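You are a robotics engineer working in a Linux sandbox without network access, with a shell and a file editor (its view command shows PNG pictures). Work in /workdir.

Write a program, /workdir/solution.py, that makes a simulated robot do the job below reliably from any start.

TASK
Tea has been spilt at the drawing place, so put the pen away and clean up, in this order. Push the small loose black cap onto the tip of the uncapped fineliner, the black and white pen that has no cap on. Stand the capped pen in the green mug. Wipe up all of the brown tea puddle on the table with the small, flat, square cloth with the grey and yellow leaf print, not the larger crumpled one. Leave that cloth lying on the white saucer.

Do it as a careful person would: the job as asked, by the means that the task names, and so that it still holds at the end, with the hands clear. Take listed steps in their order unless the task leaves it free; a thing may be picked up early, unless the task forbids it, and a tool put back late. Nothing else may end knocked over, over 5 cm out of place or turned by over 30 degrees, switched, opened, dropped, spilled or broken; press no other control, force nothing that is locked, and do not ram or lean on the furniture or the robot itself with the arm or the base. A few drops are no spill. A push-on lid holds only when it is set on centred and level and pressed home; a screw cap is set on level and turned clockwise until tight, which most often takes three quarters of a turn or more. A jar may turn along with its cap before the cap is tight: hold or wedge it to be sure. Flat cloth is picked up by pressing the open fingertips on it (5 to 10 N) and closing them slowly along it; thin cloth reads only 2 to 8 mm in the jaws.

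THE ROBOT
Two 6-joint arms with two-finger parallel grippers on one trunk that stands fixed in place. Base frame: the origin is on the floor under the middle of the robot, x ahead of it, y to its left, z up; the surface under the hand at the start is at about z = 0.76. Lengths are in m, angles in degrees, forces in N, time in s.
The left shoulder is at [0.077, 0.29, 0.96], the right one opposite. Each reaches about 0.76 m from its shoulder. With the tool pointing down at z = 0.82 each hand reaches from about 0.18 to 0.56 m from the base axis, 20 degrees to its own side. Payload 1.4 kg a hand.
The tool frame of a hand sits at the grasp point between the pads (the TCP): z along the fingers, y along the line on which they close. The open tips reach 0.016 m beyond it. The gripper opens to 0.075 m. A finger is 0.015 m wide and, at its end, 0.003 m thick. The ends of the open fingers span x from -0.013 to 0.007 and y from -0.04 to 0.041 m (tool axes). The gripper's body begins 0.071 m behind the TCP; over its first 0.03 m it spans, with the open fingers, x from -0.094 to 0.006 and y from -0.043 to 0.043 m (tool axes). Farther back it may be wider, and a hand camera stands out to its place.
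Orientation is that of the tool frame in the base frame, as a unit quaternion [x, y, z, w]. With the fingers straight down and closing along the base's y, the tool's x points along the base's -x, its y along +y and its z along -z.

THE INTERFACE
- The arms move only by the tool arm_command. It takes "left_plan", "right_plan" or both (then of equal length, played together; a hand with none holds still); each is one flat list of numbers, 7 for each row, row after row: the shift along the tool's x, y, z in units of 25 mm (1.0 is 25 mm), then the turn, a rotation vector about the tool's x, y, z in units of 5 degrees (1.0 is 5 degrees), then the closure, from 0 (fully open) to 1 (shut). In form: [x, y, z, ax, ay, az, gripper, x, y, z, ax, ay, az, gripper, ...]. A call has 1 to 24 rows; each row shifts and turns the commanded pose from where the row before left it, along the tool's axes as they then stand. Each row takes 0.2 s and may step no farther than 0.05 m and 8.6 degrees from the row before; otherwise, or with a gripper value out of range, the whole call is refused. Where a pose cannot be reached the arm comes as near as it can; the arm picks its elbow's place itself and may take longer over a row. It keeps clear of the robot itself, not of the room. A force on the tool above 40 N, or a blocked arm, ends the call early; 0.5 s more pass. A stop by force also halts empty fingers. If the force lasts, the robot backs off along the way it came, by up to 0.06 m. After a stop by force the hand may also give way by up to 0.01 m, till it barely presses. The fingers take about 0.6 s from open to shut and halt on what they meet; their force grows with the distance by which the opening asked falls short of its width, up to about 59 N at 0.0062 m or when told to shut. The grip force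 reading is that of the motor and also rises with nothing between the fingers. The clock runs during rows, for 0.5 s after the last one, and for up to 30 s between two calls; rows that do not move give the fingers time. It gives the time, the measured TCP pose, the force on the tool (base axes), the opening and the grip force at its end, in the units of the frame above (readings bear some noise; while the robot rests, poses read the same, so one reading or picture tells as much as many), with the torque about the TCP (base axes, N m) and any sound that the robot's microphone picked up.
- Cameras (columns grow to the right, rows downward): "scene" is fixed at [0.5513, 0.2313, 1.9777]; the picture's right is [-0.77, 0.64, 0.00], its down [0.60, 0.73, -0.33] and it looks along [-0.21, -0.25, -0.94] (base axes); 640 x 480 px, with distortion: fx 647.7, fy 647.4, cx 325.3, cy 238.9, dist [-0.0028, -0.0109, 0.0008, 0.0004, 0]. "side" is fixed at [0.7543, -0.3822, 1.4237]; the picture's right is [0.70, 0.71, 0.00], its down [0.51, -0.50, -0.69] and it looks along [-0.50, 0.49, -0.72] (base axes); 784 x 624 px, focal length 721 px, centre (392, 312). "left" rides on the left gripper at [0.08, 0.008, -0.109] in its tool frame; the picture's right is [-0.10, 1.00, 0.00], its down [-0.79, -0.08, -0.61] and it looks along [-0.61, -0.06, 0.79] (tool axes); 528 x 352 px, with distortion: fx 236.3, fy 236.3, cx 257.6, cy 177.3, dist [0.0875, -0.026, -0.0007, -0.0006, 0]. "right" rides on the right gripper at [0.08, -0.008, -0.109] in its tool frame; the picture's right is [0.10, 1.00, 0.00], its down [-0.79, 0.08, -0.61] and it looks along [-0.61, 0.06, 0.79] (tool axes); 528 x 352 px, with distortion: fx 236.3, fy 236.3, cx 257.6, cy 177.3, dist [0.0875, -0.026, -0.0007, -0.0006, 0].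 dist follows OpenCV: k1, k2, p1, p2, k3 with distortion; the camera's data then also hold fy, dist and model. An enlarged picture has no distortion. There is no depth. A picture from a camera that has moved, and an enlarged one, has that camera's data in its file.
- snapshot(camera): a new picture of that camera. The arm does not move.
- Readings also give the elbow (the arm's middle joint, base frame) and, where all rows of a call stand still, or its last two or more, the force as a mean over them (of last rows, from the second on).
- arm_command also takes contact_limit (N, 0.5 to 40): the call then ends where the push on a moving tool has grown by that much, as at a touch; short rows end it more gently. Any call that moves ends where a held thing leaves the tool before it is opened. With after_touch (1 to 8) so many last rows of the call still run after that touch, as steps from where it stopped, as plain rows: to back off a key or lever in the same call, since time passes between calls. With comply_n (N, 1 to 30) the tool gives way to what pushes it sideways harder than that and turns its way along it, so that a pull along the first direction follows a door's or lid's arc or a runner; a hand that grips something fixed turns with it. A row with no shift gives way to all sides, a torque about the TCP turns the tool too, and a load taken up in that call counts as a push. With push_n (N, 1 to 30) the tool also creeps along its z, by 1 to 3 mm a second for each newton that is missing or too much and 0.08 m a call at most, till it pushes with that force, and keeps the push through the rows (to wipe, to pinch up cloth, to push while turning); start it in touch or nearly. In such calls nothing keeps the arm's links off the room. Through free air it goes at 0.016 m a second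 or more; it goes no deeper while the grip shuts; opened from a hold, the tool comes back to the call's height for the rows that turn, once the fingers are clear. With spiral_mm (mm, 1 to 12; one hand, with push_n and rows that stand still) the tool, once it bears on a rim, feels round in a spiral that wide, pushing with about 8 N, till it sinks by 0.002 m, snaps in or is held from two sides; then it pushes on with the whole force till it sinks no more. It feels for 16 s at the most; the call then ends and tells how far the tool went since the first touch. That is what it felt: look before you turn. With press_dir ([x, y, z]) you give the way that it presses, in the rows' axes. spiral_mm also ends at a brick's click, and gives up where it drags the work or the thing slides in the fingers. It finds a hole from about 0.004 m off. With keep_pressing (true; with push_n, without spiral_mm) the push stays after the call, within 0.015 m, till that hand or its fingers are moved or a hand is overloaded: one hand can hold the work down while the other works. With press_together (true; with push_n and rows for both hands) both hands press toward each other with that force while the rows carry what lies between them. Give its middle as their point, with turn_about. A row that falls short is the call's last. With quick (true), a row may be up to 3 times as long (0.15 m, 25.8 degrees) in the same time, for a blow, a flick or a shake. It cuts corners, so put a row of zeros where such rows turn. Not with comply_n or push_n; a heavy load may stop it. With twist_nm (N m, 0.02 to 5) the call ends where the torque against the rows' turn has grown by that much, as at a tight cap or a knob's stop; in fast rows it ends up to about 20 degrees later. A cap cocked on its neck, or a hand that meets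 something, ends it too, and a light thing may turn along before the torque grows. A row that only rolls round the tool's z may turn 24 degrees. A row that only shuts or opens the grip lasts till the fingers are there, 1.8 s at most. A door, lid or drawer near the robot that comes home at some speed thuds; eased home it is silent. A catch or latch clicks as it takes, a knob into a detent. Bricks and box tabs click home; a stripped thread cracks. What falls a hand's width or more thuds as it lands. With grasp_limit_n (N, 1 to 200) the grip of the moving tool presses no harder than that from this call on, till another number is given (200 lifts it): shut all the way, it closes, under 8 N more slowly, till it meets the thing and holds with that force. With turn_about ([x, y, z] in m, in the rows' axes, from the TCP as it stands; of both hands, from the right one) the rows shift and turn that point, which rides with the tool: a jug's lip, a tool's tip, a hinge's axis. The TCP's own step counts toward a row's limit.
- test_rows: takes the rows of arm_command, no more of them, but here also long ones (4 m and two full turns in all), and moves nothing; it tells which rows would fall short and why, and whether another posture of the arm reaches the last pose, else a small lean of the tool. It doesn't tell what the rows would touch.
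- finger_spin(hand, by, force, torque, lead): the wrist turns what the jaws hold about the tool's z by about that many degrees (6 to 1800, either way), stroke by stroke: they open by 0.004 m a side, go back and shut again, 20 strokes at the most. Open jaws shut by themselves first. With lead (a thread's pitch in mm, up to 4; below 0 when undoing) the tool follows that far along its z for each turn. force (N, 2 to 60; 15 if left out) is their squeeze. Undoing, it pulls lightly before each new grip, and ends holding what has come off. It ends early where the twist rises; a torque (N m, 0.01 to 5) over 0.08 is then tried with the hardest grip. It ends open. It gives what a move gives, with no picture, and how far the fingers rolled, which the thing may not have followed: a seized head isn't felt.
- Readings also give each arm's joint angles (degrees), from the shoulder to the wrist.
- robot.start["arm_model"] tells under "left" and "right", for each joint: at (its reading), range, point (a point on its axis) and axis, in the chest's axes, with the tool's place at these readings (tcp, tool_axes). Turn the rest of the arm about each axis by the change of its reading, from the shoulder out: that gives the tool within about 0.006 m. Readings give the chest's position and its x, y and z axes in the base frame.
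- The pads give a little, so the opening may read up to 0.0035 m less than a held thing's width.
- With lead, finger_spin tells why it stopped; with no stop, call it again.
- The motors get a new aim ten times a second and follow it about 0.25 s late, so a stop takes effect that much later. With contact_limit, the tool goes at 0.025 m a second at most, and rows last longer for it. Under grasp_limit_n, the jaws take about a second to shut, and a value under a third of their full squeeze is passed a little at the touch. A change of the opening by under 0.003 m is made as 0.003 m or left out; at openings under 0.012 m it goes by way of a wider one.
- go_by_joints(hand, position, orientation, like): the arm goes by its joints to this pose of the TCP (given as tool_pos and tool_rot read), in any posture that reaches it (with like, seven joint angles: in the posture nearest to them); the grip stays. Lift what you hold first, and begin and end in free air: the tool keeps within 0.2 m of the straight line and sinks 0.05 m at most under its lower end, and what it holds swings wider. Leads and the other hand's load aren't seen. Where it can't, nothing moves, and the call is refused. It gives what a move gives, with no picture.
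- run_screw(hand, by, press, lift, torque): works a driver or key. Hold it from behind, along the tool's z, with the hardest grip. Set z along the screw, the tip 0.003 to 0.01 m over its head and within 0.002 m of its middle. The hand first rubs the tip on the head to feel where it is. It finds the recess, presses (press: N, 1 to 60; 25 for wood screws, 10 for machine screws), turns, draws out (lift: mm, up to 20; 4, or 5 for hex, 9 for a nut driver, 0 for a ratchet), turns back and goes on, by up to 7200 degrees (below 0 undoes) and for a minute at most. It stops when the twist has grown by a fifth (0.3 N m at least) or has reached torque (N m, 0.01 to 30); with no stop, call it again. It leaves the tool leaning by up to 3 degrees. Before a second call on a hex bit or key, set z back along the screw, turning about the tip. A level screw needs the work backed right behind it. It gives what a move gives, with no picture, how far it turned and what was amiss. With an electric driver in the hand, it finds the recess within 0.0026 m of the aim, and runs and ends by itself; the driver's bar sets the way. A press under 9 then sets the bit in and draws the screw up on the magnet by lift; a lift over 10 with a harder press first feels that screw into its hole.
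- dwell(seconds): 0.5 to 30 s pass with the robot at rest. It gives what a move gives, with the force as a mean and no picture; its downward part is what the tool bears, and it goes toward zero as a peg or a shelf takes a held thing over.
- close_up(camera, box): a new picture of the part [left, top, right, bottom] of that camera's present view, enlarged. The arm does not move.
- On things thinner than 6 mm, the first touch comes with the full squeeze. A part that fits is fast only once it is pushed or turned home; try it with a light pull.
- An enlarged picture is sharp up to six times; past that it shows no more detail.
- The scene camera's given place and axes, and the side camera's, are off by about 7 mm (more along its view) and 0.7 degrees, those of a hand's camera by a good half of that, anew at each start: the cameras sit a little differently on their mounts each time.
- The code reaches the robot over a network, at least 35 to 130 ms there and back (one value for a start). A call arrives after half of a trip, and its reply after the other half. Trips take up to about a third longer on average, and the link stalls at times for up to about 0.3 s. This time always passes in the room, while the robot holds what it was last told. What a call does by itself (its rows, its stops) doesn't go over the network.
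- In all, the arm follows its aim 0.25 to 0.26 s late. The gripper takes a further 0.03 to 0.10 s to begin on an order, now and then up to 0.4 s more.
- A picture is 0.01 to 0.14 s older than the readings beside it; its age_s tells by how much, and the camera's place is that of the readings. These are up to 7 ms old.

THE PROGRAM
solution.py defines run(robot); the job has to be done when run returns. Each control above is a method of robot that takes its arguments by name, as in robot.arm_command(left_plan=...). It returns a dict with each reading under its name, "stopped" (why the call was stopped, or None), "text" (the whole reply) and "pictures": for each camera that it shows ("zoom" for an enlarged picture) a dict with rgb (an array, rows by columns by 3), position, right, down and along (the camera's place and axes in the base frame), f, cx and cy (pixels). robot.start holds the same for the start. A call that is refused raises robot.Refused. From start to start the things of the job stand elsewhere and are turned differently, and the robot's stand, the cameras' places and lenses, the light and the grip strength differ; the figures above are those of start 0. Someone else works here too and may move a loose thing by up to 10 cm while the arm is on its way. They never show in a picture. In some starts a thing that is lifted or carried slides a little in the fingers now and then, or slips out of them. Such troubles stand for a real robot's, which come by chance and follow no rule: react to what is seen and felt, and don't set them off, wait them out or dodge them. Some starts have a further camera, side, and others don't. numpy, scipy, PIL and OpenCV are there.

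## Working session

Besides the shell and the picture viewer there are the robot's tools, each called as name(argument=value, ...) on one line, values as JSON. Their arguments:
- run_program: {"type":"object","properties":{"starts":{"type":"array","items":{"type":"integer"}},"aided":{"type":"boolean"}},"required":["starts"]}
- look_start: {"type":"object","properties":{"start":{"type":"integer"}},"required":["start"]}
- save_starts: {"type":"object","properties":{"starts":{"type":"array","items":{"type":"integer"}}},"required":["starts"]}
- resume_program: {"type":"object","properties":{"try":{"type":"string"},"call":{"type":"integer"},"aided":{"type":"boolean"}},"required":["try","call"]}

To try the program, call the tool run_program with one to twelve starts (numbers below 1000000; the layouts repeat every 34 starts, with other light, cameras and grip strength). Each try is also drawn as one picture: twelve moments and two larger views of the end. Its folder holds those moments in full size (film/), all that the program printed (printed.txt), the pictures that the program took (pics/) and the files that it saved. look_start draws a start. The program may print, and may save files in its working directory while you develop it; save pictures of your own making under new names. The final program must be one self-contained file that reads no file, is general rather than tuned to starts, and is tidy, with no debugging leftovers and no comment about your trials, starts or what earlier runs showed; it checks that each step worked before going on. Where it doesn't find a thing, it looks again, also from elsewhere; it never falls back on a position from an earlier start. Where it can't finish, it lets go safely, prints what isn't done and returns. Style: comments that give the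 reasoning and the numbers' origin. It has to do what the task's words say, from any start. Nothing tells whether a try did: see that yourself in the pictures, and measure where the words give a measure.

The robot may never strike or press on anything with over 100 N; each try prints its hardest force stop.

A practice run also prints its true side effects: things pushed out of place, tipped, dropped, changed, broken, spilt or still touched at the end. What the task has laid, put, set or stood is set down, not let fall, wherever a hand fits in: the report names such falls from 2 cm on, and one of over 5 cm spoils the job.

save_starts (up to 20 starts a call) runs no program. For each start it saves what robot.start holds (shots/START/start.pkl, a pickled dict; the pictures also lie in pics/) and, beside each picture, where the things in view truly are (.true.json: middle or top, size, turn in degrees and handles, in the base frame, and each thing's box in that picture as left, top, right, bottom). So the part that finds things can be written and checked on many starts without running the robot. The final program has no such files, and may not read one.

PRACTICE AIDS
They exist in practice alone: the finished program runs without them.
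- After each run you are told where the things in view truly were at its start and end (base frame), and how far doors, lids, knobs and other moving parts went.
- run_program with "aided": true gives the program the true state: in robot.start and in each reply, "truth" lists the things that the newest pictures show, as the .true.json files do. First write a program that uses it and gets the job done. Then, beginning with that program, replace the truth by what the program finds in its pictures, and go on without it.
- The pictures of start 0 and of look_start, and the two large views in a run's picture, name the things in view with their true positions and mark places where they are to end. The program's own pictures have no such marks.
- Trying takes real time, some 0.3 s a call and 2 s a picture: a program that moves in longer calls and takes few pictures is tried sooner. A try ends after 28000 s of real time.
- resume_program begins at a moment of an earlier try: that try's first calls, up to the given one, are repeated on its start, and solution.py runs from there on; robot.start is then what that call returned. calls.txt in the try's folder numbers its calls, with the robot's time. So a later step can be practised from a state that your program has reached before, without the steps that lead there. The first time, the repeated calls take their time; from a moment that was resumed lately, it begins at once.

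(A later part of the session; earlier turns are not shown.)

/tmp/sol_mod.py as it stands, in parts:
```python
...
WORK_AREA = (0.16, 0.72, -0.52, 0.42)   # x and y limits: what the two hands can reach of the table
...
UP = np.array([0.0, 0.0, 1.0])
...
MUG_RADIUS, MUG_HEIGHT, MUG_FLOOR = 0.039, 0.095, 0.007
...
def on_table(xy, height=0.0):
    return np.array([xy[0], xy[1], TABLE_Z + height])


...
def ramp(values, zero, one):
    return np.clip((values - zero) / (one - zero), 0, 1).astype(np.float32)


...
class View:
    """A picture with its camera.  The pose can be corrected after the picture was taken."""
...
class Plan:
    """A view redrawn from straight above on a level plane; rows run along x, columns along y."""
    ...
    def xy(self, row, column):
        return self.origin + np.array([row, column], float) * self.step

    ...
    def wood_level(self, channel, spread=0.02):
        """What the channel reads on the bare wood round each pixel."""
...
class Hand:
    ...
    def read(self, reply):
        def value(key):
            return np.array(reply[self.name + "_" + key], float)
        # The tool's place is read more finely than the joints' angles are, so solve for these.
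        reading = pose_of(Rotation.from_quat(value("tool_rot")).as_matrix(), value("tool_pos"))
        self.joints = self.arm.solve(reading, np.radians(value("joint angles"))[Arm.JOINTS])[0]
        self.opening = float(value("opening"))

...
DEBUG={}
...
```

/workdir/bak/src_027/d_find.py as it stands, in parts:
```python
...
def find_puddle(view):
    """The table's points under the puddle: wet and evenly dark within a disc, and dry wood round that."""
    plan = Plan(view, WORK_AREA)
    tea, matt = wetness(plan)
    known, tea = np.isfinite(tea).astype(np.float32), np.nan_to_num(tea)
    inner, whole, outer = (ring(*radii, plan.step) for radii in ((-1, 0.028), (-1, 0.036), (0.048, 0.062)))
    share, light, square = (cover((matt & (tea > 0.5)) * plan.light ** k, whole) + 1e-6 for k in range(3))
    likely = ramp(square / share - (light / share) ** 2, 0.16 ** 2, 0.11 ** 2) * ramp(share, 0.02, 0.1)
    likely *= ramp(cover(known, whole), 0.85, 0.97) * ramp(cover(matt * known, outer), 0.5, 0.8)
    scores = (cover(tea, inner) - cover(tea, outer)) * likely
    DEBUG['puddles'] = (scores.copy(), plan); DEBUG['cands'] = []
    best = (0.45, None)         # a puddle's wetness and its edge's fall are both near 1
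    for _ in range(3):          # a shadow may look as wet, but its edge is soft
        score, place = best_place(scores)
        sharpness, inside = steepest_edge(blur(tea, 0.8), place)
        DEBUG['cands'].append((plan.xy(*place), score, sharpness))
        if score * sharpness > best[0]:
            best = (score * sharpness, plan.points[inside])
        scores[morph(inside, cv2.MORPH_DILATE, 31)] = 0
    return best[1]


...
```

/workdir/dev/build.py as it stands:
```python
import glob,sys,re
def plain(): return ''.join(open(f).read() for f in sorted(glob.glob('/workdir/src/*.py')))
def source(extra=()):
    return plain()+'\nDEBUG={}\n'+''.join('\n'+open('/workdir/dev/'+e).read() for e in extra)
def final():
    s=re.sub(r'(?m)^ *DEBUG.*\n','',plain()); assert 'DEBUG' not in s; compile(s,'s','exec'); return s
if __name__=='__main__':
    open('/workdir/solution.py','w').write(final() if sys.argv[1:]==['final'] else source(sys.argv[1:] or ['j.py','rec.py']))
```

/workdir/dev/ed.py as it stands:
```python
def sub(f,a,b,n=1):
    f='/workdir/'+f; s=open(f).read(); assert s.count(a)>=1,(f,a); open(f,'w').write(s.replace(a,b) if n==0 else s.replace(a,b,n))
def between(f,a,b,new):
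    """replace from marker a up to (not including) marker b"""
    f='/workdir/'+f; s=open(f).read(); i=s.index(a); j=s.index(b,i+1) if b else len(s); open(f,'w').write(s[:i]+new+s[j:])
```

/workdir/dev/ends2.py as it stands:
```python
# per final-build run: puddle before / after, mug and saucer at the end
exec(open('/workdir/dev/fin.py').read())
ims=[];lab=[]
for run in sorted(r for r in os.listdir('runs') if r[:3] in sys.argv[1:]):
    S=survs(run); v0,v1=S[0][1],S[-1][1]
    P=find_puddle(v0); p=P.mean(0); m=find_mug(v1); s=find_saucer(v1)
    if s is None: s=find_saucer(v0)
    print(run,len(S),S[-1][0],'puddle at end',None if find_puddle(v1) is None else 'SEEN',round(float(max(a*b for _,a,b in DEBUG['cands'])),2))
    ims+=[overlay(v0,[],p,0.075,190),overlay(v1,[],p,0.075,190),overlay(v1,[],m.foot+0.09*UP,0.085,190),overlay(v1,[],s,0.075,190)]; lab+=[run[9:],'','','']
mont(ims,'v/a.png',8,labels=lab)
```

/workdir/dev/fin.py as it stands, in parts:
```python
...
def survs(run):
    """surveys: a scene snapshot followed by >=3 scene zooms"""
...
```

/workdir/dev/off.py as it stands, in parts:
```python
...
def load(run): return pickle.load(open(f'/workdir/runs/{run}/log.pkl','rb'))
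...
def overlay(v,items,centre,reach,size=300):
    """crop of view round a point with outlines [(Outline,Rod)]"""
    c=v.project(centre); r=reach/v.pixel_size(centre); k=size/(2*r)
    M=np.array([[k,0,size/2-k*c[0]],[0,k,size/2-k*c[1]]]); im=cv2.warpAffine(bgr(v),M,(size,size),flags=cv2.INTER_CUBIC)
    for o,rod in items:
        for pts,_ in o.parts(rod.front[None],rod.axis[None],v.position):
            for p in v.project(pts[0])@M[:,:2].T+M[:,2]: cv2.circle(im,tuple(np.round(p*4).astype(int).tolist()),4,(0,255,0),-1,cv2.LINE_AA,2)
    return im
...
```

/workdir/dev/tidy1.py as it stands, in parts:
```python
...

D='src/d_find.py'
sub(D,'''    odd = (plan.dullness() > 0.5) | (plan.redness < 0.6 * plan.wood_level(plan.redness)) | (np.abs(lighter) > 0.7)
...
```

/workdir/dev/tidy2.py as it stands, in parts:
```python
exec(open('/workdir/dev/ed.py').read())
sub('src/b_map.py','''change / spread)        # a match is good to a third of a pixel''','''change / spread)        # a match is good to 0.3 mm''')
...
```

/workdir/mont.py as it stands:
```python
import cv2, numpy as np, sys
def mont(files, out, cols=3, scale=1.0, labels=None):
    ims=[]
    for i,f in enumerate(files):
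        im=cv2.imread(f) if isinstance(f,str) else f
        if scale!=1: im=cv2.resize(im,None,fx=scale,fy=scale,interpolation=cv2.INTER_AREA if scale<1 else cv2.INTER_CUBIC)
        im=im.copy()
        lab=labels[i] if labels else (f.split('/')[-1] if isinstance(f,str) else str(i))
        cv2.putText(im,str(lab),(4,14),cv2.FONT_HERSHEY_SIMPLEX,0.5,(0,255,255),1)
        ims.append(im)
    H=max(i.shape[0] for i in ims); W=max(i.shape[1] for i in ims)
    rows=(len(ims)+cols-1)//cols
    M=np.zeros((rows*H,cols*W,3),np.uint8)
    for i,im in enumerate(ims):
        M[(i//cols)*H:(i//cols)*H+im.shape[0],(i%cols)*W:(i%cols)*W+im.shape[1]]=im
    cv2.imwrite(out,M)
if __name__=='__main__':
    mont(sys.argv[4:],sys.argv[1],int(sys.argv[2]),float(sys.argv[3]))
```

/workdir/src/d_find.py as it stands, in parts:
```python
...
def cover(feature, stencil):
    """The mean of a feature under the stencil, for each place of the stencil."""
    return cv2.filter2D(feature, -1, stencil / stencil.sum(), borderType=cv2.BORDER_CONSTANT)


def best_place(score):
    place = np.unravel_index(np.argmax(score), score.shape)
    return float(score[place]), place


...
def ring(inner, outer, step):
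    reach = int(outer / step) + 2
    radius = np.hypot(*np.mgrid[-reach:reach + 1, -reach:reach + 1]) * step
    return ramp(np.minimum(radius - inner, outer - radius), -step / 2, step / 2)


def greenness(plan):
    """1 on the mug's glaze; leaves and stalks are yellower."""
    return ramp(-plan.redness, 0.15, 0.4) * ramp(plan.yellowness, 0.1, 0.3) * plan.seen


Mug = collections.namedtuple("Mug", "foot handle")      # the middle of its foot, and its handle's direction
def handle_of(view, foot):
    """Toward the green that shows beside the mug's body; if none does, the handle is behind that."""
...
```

View /workdir/v/a.png

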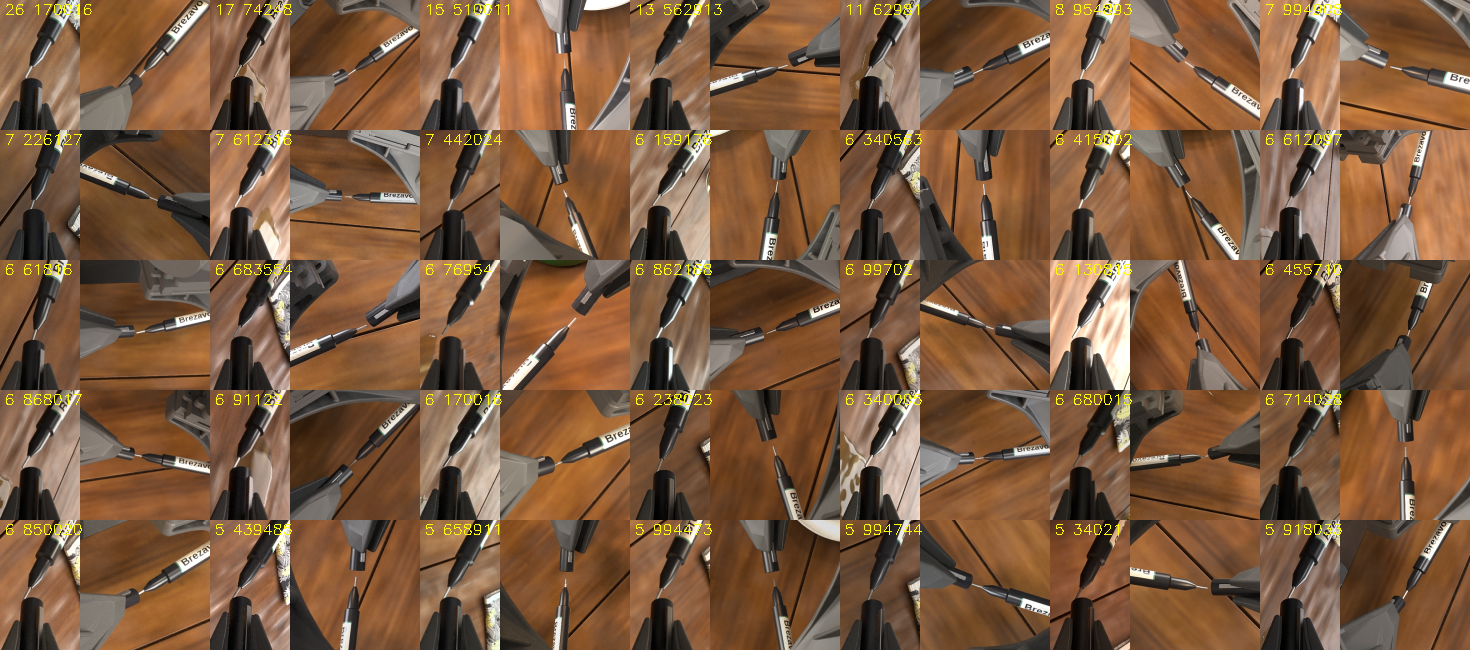

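```bash
cd /workdir && python3 - <<'EOF'
exec(open('/workdir/dev/ed.py').read())
sub('src/d_find.py','''    best = (0.45, None)         # a puddle's wetness and its edge's fall are both near 1
''','''    best = (0.3, None)          # wetness times edge is near 1 for tea, and under 0.5 for tea in a shadow
''')
EOF
cat > dev/t47.py <<'EOF'
exec(open('/workdir/dev/fin.py').read())
part=int(sys.argv[1]); out=[]
def mugscore(view,lo,hi):
    plan = Plan(view, WORK_AREA, MUG_HEIGHT)
    green = greenness(plan)
    pale = ramp(np.abs(plan.redness), 0.3, 0.18) * ramp(plan.warmth, 0.6, 0.4) * plan.seen
    pale *= ramp(plan.light - plan.wood_level(plan.light), lo, hi)
    near_green = ramp(cover(green, ring(MUG_RADIUS - 0.002, MUG_RADIUS + 0.03, plan.step)), 0.005, 0.04)
    edge = (cover(pale, ring(MUG_RADIUS - 0.008, MUG_RADIUS - 0.003, plan.step))
            - cover(pale, ring(MUG_RADIUS, MUG_RADIUS + 0.005, plan.step)))
    inner=cover(pale, ring(-1, MUG_RADIUS - 0.004, plan.step))
    s=edge*near_green*inner; a,p=best_place(s); parts=(edge[p],near_green[p],inner[p])
    s[np.linalg.norm(plan.points-plan.points[p],axis=2)<0.025]=0
    return a,best_place(s)[0],np.round(parts,2),plan.xy(*p)
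runs=sorted(r for r in os.listdir('runs') if r[:3] in('025','026','027','028','029'))
for run in runs[part::2]:
    S=survs(run); out.append((run[9:],[mugscore(S[k][1],-0.5,-0.2) for k in(0,-1)]))
pickle.dump(out,open(f'/tmp/mu{part}.pkl','wb'))
EOF
(timeout 560 python3 dev/t47.py 0 & timeout 560 python3 dev/t47.py 1; wait); python3 - <<'EOF'
import pickle
o=sum((pickle.load(open(f'/tmp/mu{k}.pkl','rb')) for k in(0,1)),[])
A=[(n,k,r[k]) for n,r in o for k in(0,1)]
for n,k,r in sorted(A,key=lambda a:a[2][0])[:7]: print(n,k,round(r[0],2),round(r[1],2),r[2])
print('false',[(n,round(r[1],2),round(r[0],2)) for n,k,r in sorted(A,key=lambda a:-a[2][1])[:8]])
EOF
python3 dev/ends2.py 029 | cut -c1-80 | tail -3
```

```text
351 1 0.34 0.1 [0.6  0.89 0.64]
612097 1 0.36 0.06 [0.59 1.   0.62]
212 1 0.37 0.05 [0.67 0.8  0.68]
612097 0 0.38 0.07 [0.6  1.   0.63]
349 1 0.4 0.02 [0.72 1.   0.55]
74248 1 0.41 0.08 [0.61 1.   0.68]
226127 1 0.42 0.12 [0.6 1.  0.7]
false [('371', 0.51, 0.64), ('371', 0.51, 0.94), ('442024', 0.5, 0.72), ('442024', 0.5, 0.6), ('994473', 0.49, 0.88), ('994473', 0.48, 0.65), ('348', 0.34, 0.89), ('348', 0.33, 0.61)]
029_start714028 4 202_scene.png puddle at end None 0.12
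029_start850020 2 165_scene.png puddle at end None 0.11
029_start918033 2 158_scene.png puddle at end None 0.07
```

View /workdir/v/a.png

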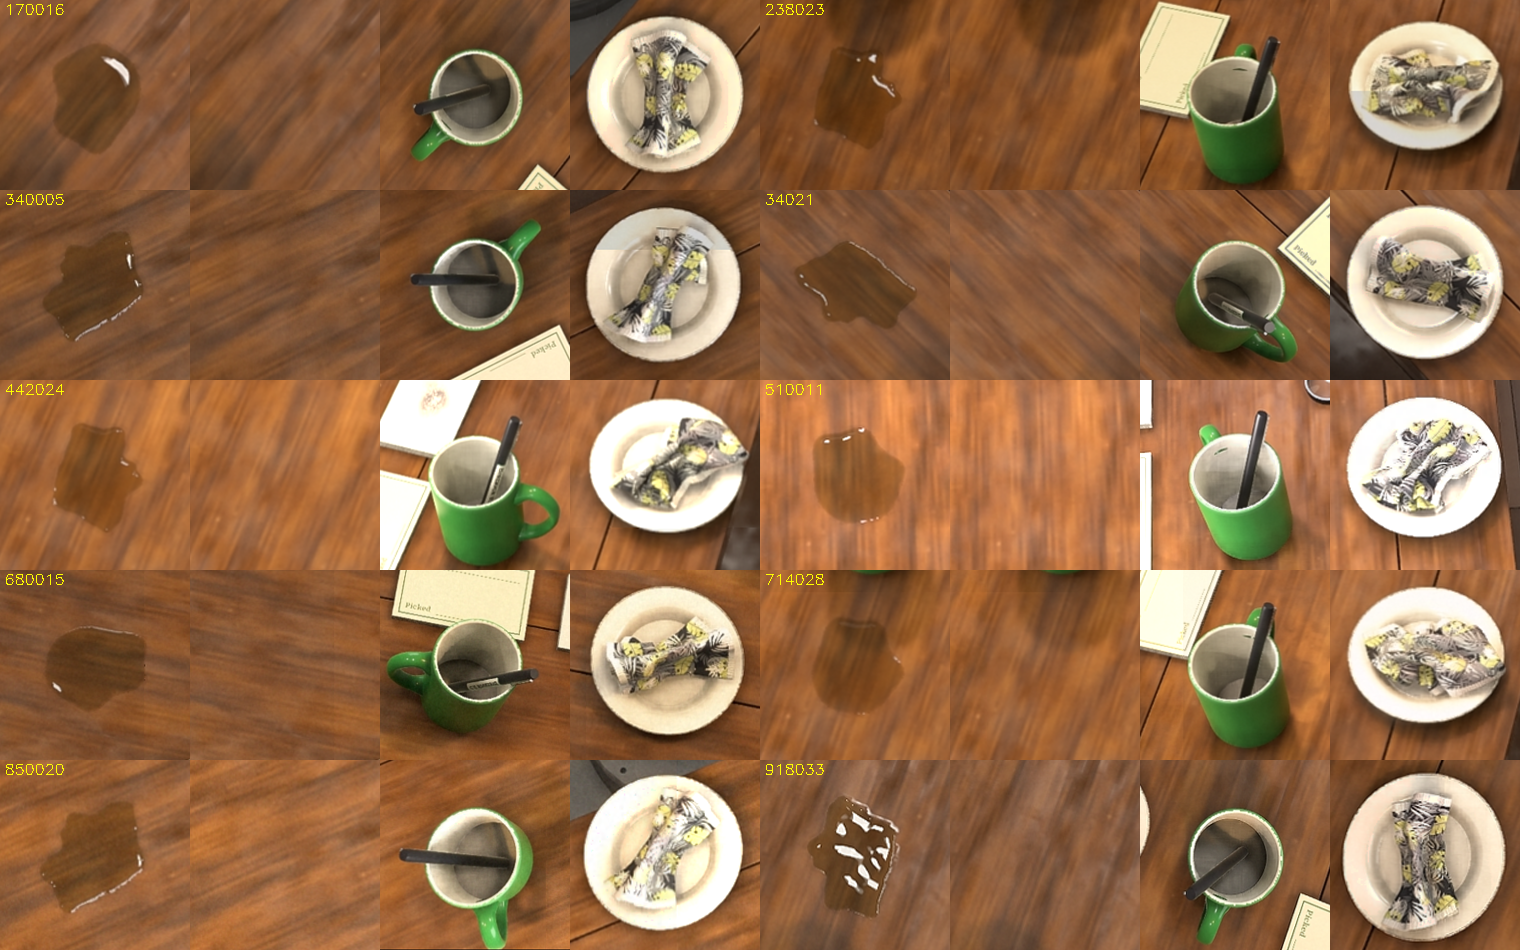

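```bash
cd /workdir && cat > dev/t48.py <<'EOF'
exec(open('/workdir/dev/fin.py').read())
part=int(sys.argv[1]); out=[]
def mugscore(view):
    plan = Plan(view, WORK_AREA, MUG_HEIGHT)
    green = greenness(plan)
    pale = ramp(np.abs(plan.redness), 0.3, 0.18) * ramp(plan.warmth, 0.6, 0.4) * plan.seen
    pale *= ramp(plan.light - plan.wood_level(plan.light), -0.5, -0.2)
    near_green = ramp(cover(green, ring(MUG_RADIUS - 0.002, MUG_RADIUS + 0.03, plan.step)), 0.005, 0.04)
    edge = (cover(pale, ring(MUG_RADIUS - 0.008, MUG_RADIUS - 0.003, plan.step))
            - cover(pale, ring(MUG_RADIUS, MUG_RADIUS + 0.005, plan.step)))
    inner=cover(pale, ring(-1, MUG_RADIUS - 0.004, plan.step))
    s=edge*near_green*inner; res=[]
    rim=cover(plan.light,ring(MUG_RADIUS-0.005,MUG_RADIUS-0.002,plan.step)); ins=cover(plan.light,ring(-1,0.025,plan.step))
    for _ in range(2):
        a,p=best_place(s); foot=on_table(plan.xy(*p))
        res.append((a,float(rim[p]-ins[p]),overlay(view,[],foot+MUG_HEIGHT*UP,0.07,120)))
        s[np.linalg.norm(plan.points-plan.points[p],axis=2)<0.025]=0
    return res
runs=sorted(r for r in os.listdir('runs') if r[:3] in('023','025','026','027','028','029'))
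for run in runs[part::2]:
    S=survs(run)
    for k in(0,-1):
        v=S[k][1]; pickle.dump({**v.__dict__,'rgb':np.clip(v.rgb,0,255).astype(np.float16)},open(f'/tmp/sv_{run}_{-k}.pkl','wb'))
        out.append((run[9:],k,mugscore(v)))
pickle.dump(out,open(f'/tmp/mu{part}.pkl','wb'))
EOF
(timeout 560 python3 dev/t48.py 0 & timeout 560 python3 dev/t48.py 1; wait); python3 - <<'EOF'
import pickle,sys
sys.path[:0]=['/workdir/dev','/workdir']
from mont import mont
o=sum((pickle.load(open(f'/tmp/mu{k}.pkl','rb')) for k in(0,1)),[])
T=sorted(o,key=lambda a:a[2][0][1]); print('true rim-inside lowest',[(n,round(r[0][1],2),round(r[0][0],2)) for n,k,r in T[:8]])
F=sorted(o,key=lambda a:-a[2][1][0])[:24]; print('false',[(n,round(r[1][0],2),round(r[1][1],2)) for n,k,r in F])
mont([r[1][2] for n,k,r in F[:12]]+[r[0][2] for n,k,r in T[:6]]+[r[0][2] for n,k,r in sorted(o,key=lambda a:a[2][0][0])[:6]],'/workdir/v/a.png',12)
EOF
```

```text
true rim-inside lowest [('510011', 0.14, 0.8), ('415002', 0.16, 0.9), ('326', 0.16, 0.81), ('371', 0.16, 0.94), ('340563', 0.18, 0.82), ('210', 0.2, 0.74), ('994473', 0.21, 0.88), ('340563', 0.21, 0.57)]
false [('371', 0.51, -0.2), ('371', 0.51, -0.21), ('442024', 0.5, -0.13), ('442024', 0.5, -0.13), ('994473', 0.49, -0.22), ('994473', 0.48, -0.22), ('330', 0.38, -0.21), ('330', 0.38, -0.21), ('348', 0.34, -0.28), ('348', 0.33, -0.27), ('355', 0.32, -0.22), ('355', 0.31, -0.22), ('683554', 0.26, -0.29), ('683554', 0.26, -0.29), ('658911', 0.24, -0.19), ('658911', 0.24, -0.19), ('238023', 0.24, 0.01), ('714028', 0.22, -0.04), ('994744', 0.22, -0.25), ('994744', 0.22, -0.25), ('238023', 0.21, -0.18), ('76954', 0.21, -0.28), ('680015', 0.2, 0.09), ('868017', 0.2, -0.3)]
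```

View /workdir/v/a.png

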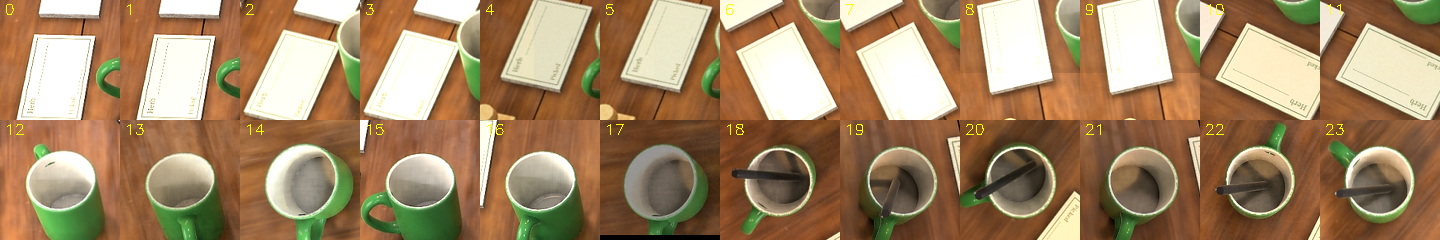

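```bash
cd /workdir && grep -n "def find_mug" -A48 src/d_find.py && cat dev/t48.py && ls /tmp/sv_* | head -20
```

```text
117:def find_mug(view):
118-    """At the rim's height the mug's pale inside shows as a disc, with green beside it."""
119-    plan = Plan(view, WORK_AREA, MUG_HEIGHT)
120-    green = greenness(plan)
121-    pale = ramp(np.abs(plan.redness), 0.3, 0.18) * ramp(plan.warmth, 0.6, 0.4) * plan.seen
122-    pale *= ramp(plan.light - plan.wood_level(plan.light), -0.5, -0.2)
123-    near_green = ramp(cover(green, ring(MUG_RADIUS - 0.002, MUG_RADIUS + 0.03, plan.step)), 0.005, 0.04)
124-    edge = (cover(pale, ring(MUG_RADIUS - 0.008, MUG_RADIUS - 0.003, plan.step))
125-            - cover(pale, ring(MUG_RADIUS, MUG_RADIUS + 0.005, plan.step)))
126-    score, place = best_place(edge * near_green * cover(pale, ring(-1, MUG_RADIUS - 0.004, plan.step)))
127-    DEBUG['mug'] = score
128-    foot = on_table(plan.xy(*place))
129-    return Mug(foot, handle_of(view, foot)) if score > 0.3 else None
130-
131-
132-def pen_in_mug(view, foot):
133-    """Whether the pale ring of the mug's rim is broken by something black that leans on it."""
134-    radii = np.arange(MUG_RADIUS - 0.008, MUG_RADIUS, 0.0005)[:, None, None]
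135-    colours, seen = view.sample(circle(foot + MUG_HEIGHT * UP, radii, 240))
136-    rim = colours.mean(axis=2).max(axis=0)[seen.all(axis=0)]
137-    DEBUG['in mug'] = round(float(np.sort(rim)[3] / np.median(rim)), 2)
138-    return len(rim) > 120 and np.sum(rim < 0.55 * np.median(rim)) > 3
139-
140-
141-def find_saucer(view):
142-    """The middle of the saucer's foot: a white disc whose edge is round nearly all the way."""
143-    plan = Plan(view, WORK_AREA, SAUCER_HEIGHT, 0.0015)
144-    white = plan.whiteness()
145-    edge = (cover(white, ring(SAUCER_RADIUS - 0.006, SAUCER_RADIUS - 0.001, plan.step))
146-            - cover(white, ring(SAUCER_RADIUS + 0.001, SAUCER_RADIUS + 0.006, plan.step)))
147-    score, place = best_place(edge * cover(white, ring(-1, SAUCER_RADIUS - 0.004, plan.step)))
148-    DEBUG['saucer'] = score
149-    return on_table(plan.xy(*place)) if score > 0.55 else None
150-
151-
152-def find_cloth(view):
153-    """The table's points under the leaf print: a patch full of grey strokes, with some yellow."""
154-    plan = Plan(view, WORK_AREA, CLOTH_HEIGHT)
155-    green = morph(morph(greenness(plan) > 0.5, cv2.MORPH_OPEN, 5), cv2.MORPH_DILATE, 7)
156-    odd = (plan.redness < 0.5 * plan.wood_level(plan.redness, 0.05)) & plan.seen & ~green
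157-    core = morph(morph(odd, cv2.MORPH_CLOSE, 3), cv2.MORPH_ERODE, 3)
158-    light = blur(plan.light, 0.6)
159-    grey = ramp(plan.warmth / plan.wood_level(plan.warmth, 0.05), 0.5, 0.3)
160-    strokes = ramp(cv2.morphologyEx(light, cv2.MORPH_CLOSE, np.ones((7, 7))) - light, 0.04, 0.2) * grey * core
161-    busy = blur(strokes, 5)
162-    yellow = (plan.yellowness - 1.5 * plan.redness > 0.12) & (plan.light > plan.wood_level(plan.light) + 0.2)
163-    white_around = cover(plan.whiteness(), ring(0.068, 0.085, plan.step))       # as round a picture on paper
164-    best = (330, None)                  # the print scores 800 even when crumpled
165-    for patch in blobs(morph(morph(busy > 0.16, cv2.MORPH_CLOSE, 15), cv2.MORPH_OPEN, 17), 700):
exec(open('/workdir/dev/fin.py').read())
part=int(sys.argv[1]); out=[]
def mugscore(view):
    plan = Plan(view, WORK_AREA, MUG_HEIGHT)
    green = greenness(plan)
    pale = ramp(np.abs(plan.redness), 0.3, 0.18) * ramp(plan.warmth, 0.6, 0.4) * plan.seen
    pale *= ramp(plan.light - plan.wood_level(plan.light), -0.5, -0.2)
    near_green = ramp(cover(green, ring(MUG_RADIUS - 0.002, MUG_RADIUS + 0.03, plan.step)), 0.005, 0.04)
    edge = (cover(pale, ring(MUG_RADIUS - 0.008, MUG_RADIUS - 0.003, plan.step))
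            - cover(pale, ring(MUG_RADIUS, MUG_RADIUS + 0.005, plan.step)))
    inner=cover(pale, ring(-1, MUG_RADIUS - 0.004, plan.step))
    s=edge*near_green*inner; res=[]
    rim=cover(plan.light,ring(MUG_RADIUS-0.005,MUG_RADIUS-0.002,plan.step)); ins=cover(plan.light,ring(-1,0.025,plan.step))
    for _ in range(2):
        a,p=best_place(s); foot=on_table(plan.xy(*p))
        res.append((a,float(rim[p]-ins[p]),overlay(view,[],foot+MUG_HEIGHT*UP,0.07,120)))
        s[np.linalg.norm(plan.points-plan.points[p],axis=2)<0.025]=0
    return res
runs=sorted(r for r in os.listdir('runs') if r[:3] in('023','025','026','027','028','029'))
for run in runs[part::2]:
    S=survs(run)
    for k in(0,-1):
        v=S[k][1]; pickle.dump({**v.__dict__,'rgb':np.clip(v.rgb,0,255).astype(np.float16)},open(f'/tmp/sv_{run}_{-k}.pkl','wb'))
        out.append((run[9:],k,mugscore(v)))
pickle.dump(out,open(f'/tmp/mu{part}.pkl','wb'))
/tmp/sv_023_start319_0.pkl
/tmp/sv_023_start319_1.pkl
/tmp/sv_023_start320_0.pkl
/tmp/sv_023_start320_1.pkl
/tmp/sv_023_start322_0.pkl
/tmp/sv_023_start322_1.pkl
/tmp/sv_023_start323_0.pkl
/tmp/sv_023_start323_1.pkl
/tmp/sv_023_start324_0.pkl
/tmp/sv_023_start324_1.pkl
/tmp/sv_023_start326_0.pkl
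/tmp/sv_023_start326_1.pkl
/tmp/sv_023_start327_0.pkl
/tmp/sv_023_start327_1.pkl
/tmp/sv_023_start329_0.pkl
/tmp/sv_023_start329_1.pkl
/tmp/sv_023_start330_0.pkl
/tmp/sv_023_start330_1.pkl
/tmp/sv_023_start331_0.pkl
/tmp/sv_023_start331_1.pkl
```

```bash
cd /workdir && cat > /tmp/e.py <<'EOF'
exec(open('/workdir/dev/ed.py').read())
sub('src/d_find.py','''    score, place = best_place(edge * near_green * cover(pale, ring(-1, MUG_RADIUS - 0.004, plan.step)))
    DEBUG['mug'] = score
    foot = on_table(plan.xy(*place))
    return Mug(foot, handle_of(view, foot)) if score > 0.3 else None
''','''    disc = cover(pale, ring(-1, MUG_RADIUS - 0.004, plan.step))
    # Paper that lies beside the mug is as pale, but only a hollow thing is darker inside than at its rim.
    hollow = ramp(cover(plan.light, ring(MUG_RADIUS - 0.005, MUG_RADIUS - 0.002, plan.step))
                  - cover(plan.light, ring(-1, 0.025, plan.step)), -0.05, 0.1)
    score, place = best_place(edge * near_green * disc * hollow)
    DEBUG['mug'] = score
    foot = on_table(plan.xy(*place))
    return Mug(foot, handle_of(view, foot)) if score > 0.27 else None
''')
EOF
cat dev/ed.py; cat dev/fin.py; python3 /tmp/e.py; grep -n "hollow" src/d_find.py
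```

```text
def sub(f,a,b,n=1):
    f='/workdir/'+f; s=open(f).read(); assert s.count(a)>=1,(f,a); open(f,'w').write(s.replace(a,b) if n==0 else s.replace(a,b,n))
def between(f,a,b,new):
    """replace from marker a up to (not including) marker b"""
    f='/workdir/'+f; s=open(f).read(); i=s.index(a); j=s.index(b,i+1) if b else len(s); open(f,'w').write(s[:i]+new+s[j:])
# checks on final-build runs, from the saved pictures
exec(open('/workdir/dev/off.py').read())
def pic(run,f):
    d=json.load(open(f'runs/{run}/pics/{f[:-4]}.json')); d['rgb']=cv2.imread(f'runs/{run}/pics/{f}')[:,:,::-1].copy(); return View(d)
def pics(run): return sorted(f for f in os.listdir(f'runs/{run}/pics') if f.endswith('.png'))
def survs(run):
    """surveys: a scene snapshot followed by >=3 scene zooms"""
    F=pics(run); out=[]
    for i,f in enumerate(F):
        if f.endswith('scene.png') and f[:3]!='000':
            Z=[]; n=int(f[:3])
            for g in F[i+1:]:
                if g.endswith('zoom.png') and int(g[:3])-n<=len(Z)+2 and len(Z)<9: Z.append(g)
                else: break
            if len(Z)>=3:
                class R:
                    def snapshot(s,camera): return {'pictures':{'scene':raw(f)}}
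                    def close_up(s,camera,box): return {'pictures':{'zoom':raw(Z.pop(0))}}
                def raw(g):
                    d=json.load(open(f'runs/{run}/pics/{g[:-4]}.json')); d['rgb']=cv2.imread(f'runs/{run}/pics/{g}')[:,:,::-1].copy(); return d
                e=Eyes.__new__(Eyes); e.rig=types.SimpleNamespace(hands=[]); e.robot=R(); e.first={'scene':pic(run,'000_scene.png')}
                try: out.append((f,e.survey()))
                except IndexError: pass
    return out
127:    # Paper that lies beside the mug is as pale, but only a hollow thing is darker inside than at its rim.
128:    hollow = ramp(cover(plan.light, ring(MUG_RADIUS - 0.005, MUG_RADIUS - 0.002, plan.step))
130:    score, place = best_place(edge * near_green * disc * hollow)
```

```bash
cd /workdir && cat dev/off.py && cat > dev/t49.py <<'EOF'
exec(open('/workdir/dev/fin.py').read())
import glob
part=int(sys.argv[1])
def scores(view):
    plan = Plan(view, WORK_AREA, MUG_HEIGHT)
    green = greenness(plan)
    pale = ramp(np.abs(plan.redness), 0.3, 0.18) * ramp(plan.warmth, 0.6, 0.4) * plan.seen
    pale *= ramp(plan.light - plan.wood_level(plan.light), -0.5, -0.2)
    near_green = ramp(cover(green, ring(MUG_RADIUS - 0.002, MUG_RADIUS + 0.03, plan.step)), 0.005, 0.04)
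    edge = (cover(pale, ring(MUG_RADIUS - 0.008, MUG_RADIUS - 0.003, plan.step))
            - cover(pale, ring(MUG_RADIUS, MUG_RADIUS + 0.005, plan.step)))
    disc = cover(pale, ring(-1, MUG_RADIUS - 0.004, plan.step))
    h=(cover(plan.light, ring(MUG_RADIUS - 0.005, MUG_RADIUS - 0.002, plan.step)) - cover(plan.light, ring(-1, 0.025, plan.step)))
    hollow = ramp(h, -0.05, 0.1)
    o=edge*near_green*disc; s=o*hollow
    a0,p0=best_place(o); a1,p1=best_place(s)
    d=np.linalg.norm(plan.points[p0]-plan.points[p1])
    s[np.linalg.norm(plan.points-plan.points[p1],axis=2)<0.025]=0
    a2,p2=best_place(s)
    return a0,a1,d*1000,a2,h[p1]
out=[]
for f in sorted(glob.glob('/tmp/sv_0*.pkl'))[part::2]:
    d=pickle.load(open(f,'rb')); v=View.__new__(View); v.__dict__.update(d); v.rgb=v.rgb.astype(np.float32)
    out.append((f[8:-4],)+scores(v))
pickle.dump(out,open(f'/tmp/mv{part}.pkl','wb'))
EOF
python3 dev/build.py >/dev/null; (python3 dev/t49.py 0 & python3 dev/t49.py 1; wait) 2>&1 | tail -5
python3 - <<'EOF'
import pickle,numpy as np
o=pickle.load(open('/tmp/mv0.pkl','rb'))+pickle.load(open('/tmp/mv1.pkl','rb'))
print(len(o))
A=np.array([r[1:] for r in o],float)
print('old min',A[:,0].min(),'new min',np.sort(A[:,1])[:6].round(2),'max shift',np.sort(A[:,2])[-4:].round(1),'false max',np.sort(A[:,3])[-6:].round(2),'h min',np.sort(A[:,4])[:5].round(2))
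EOF
```

```text
import sys,pickle,os,glob,json,time
sys.path.insert(0,'/workdir/dev'); sys.path.insert(0,'/workdir')
import build, numpy as np, cv2
from mont import mont
import types
src=build.source(['rec.py']); open('/tmp/sol_mod.py','w').write(src)
exec(compile(src,'/tmp/sol_mod.py','exec'),globals())
DEBUG['located']=lambda *a:None
def load(run): return pickle.load(open(f'/workdir/runs/{run}/log.pkl','rb'))
def views(log): return [(e['n'],e['kw'].get('camera'),e['name'],View(list(Rec.unpack(e['r'])['pictures'].values())[0])) for e in log[1:] if e['r'].get('pictures')]
def bgr(v): return np.ascontiguousarray(np.clip(v.rgb if hasattr(v,'rgb') else v,0,255).astype(np.uint8)[:,:,::-1])
def joint_log(log,name):
    """commanded and read joints per arm_command"""
    rec=Rec(None,log,0); h=Hand(types.SimpleNamespace(robot=rec),name); C=h.arm.pose(h.joints); out=[]
    for e in log[1:]:
        if e['name']=='arm_command':
            for r in np.reshape(e['kw'].get(name+'_plan',[]),(-1,7)): C=C@pose_of(turn(np.radians(r[3:6]*5)),r[:3]*0.025)
            h.read(e['r']); out.append((e['n'],len(e['kw'].get(name+'_plan',[]))//7,h.arm.solve(C,h.joints)[0],h.joints.copy(),e))
    return out,h
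def mm(x): return (np.asarray(x)*1000).round(1)
def survey_of(run):
    """first survey of a run, by replay"""
    f=f'/tmp/survey_{run}.pkl'
    if os.path.exists(f):
        d=pickle.load(open(f,'rb')); v=View.__new__(View); v.__dict__.update(d); return v
    log=load(run); V=views(log); first=[x for x in V if x[1]=='scene' and x[2]=='snapshot'][0][0]
    rec=Rec(None,log,10**6); rec.n=first-1
    e=Eyes.__new__(Eyes); e.rig=types.SimpleNamespace(hands=[]); e.robot=rec; e.first={'scene':View(rec.start['pictures']['scene'])}
    v=e.survey(); pickle.dump(v.__dict__,open(f,'wb')); return v
def overlay(v,items,centre,reach,size=300):
    """crop of view round a point with outlines [(Outline,Rod)]"""
    c=v.project(centre); r=reach/v.pixel_size(centre); k=size/(2*r)
    M=np.array([[k,0,size/2-k*c[0]],[0,k,size/2-k*c[1]]]); im=cv2.warpAffine(bgr(v),M,(size,size),flags=cv2.INTER_CUBIC)
    for o,rod in items:
        for pts,_ in o.parts(rod.front[None],rod.axis[None],v.position):
            for p in v.project(pts[0])@M[:,:2].T+M[:,2]: cv2.circle(im,tuple(np.round(p*4).astype(int).tolist()),4,(0,255,0),-1,cv2.LINE_AA,2)
    return im
def walk(run,upto=10**6):
    """go through a log as the program would: n -> (view with corrected pose, {hand: pose}, truth)"""
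    log=load(run); rec=Rec(None,log,10**6); rig=Rig(rec); eyes=Eyes(rig); eyes.map=TableMap(survey_of(run)); out={}
    while rec.n+1<min(len(log),upto+1):
        e=log[rec.n+1]; v=None
        if e['name']=='snapshot' and e['kw']['camera'] in('left','right'): v=eyes.look(getattr(rig,e['kw']['camera']))
        elif e['name']=='snapshot': v=eyes.whole(e['kw']['camera'])
        elif e['name']=='close_up': v=View(rec.close_up()['pictures']['zoom']); v.pose=eyes.camera(e['kw']['camera']).pose
        else:
            r=getattr(rec,e['name'])()
            if 'left_tool_pos' in r: [h.read(r) for h in rig.hands]
        if v is not None: out[rec.n]=(v,{h.name:h.pose for h in rig.hands},list(rec.truth[:40]))
    return out,rig,eyes
def tr(truth,name): return next(t for t in truth if t['name']==name and 'centre' in t and t['centre'][1]<0.33)

def surveys(run):
    """all surveys of a run, by replay: [(n, view)]"""
    f=f'/tmp/surveys_{run}.pkl'
    if not os.path.exists(f):
        log=load(run); out=[]
        for k,e in enumerate(log[:-2]):
            if e['name']=='snapshot' and e['kw']['camera']=='scene' and log[k+1]['name']=='close_up' and log[k+2]['name']=='close_up':
                rec=Rec(None,log,10**6); rec.n=k-1
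                y=Eyes.__new__(Eyes); y.rig=types.SimpleNamespace(hands=[]); y.robot=rec; y.first={'scene':View(rec.start['pictures']['scene'])}
                try: v=y.survey()
                except AssertionError: continue
                v.rgb=np.clip(v.rgb,0,255).astype(np.uint8); out.append((k,v.__dict__))
        pickle.dump(out,open(f,'wb'))
    res=[]
    for k,d in pickle.load(open(f,'rb')): v=View.__new__(View); v.__dict__.update(d); res.append((k,v))
    return res
140
old min 0.34441497921943665 new min [0.34 0.36 0.37 0.38 0.4  0.41] max shift [0. 0. 0. 0.] false max [0.11 0.12 0.13 0.13 0.2  0.21] h min [0.13 0.14 0.16 0.16 0.17]
```

```bash
cd /workdir && python3 dev/build.py final && diff bak/final_027.py solution.py; wc solution.py; python3 -m pyflakes solution.py 2>&1 | head; awk 'length>110' solution.py | head -3; cp solution.py bak/final_030.py; cp -r src bak/src_030
python3 - <<'EOF'
import random
random.seed(77)
used={340563,994908,159176,415002,683554,76954,862168,562913,99702,612097,61816,954893,226127,91122,455710,439485,74248,62981,868017,130815,994473,658911,612316,994744,340005,510011,680015,170016,850020,34021,238023,442024,714028,918033}
L=list(range(34)); random.shuffle(L)
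out=[]
for l in L:
    while True:
        s=random.randrange(1000,29000)*34+l
        if s not in used: break
    out.append(s)
print(out[:12]);print(out[12:24]);print(out[24:])
EOF
```

```text
677c677,681
<     score, place = best_place(edge * near_green * cover(pale, ring(-1, MUG_RADIUS - 0.004, plan.step)))
---
>     disc = cover(pale, ring(-1, MUG_RADIUS - 0.004, plan.step))
>     # Paper that lies beside the mug is as pale, but only a hollow thing is darker inside than at its rim.
>     hollow = ramp(cover(plan.light, ring(MUG_RADIUS - 0.005, MUG_RADIUS - 0.002, plan.step))
>                   - cover(plan.light, ring(-1, 0.025, plan.step)), -0.05, 0.1)
>     score, place = best_place(edge * near_green * disc * hollow)
679c683
<     return Mug(foot, handle_of(view, foot)) if score > 0.3 else None
---
>     return Mug(foot, handle_of(view, foot)) if score > 0.27 else None
770c774
<     best = (0.45, None)         # a puddle's wetness and its edge's fall are both near 1
---
>     best = (0.3, None)          # wetness times edge is near 1 for tea, and under 0.5 for tea in a shadow
  2172  13126 111962 solution.py
python3.13: No module named pyflakes
[262366, 285329, 247567, 114098, 124189, 975844, 256961, 810775, 658007, 521574, 697267, 818650]
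[634229, 119031, 145216, 969297, 926858, 822094, 858092, 270265, 861958, 400388, 980726, 131769]
[139757, 676717, 547851, 955743, 122392, 904746, 907671, 633364, 152646, 336956]
```

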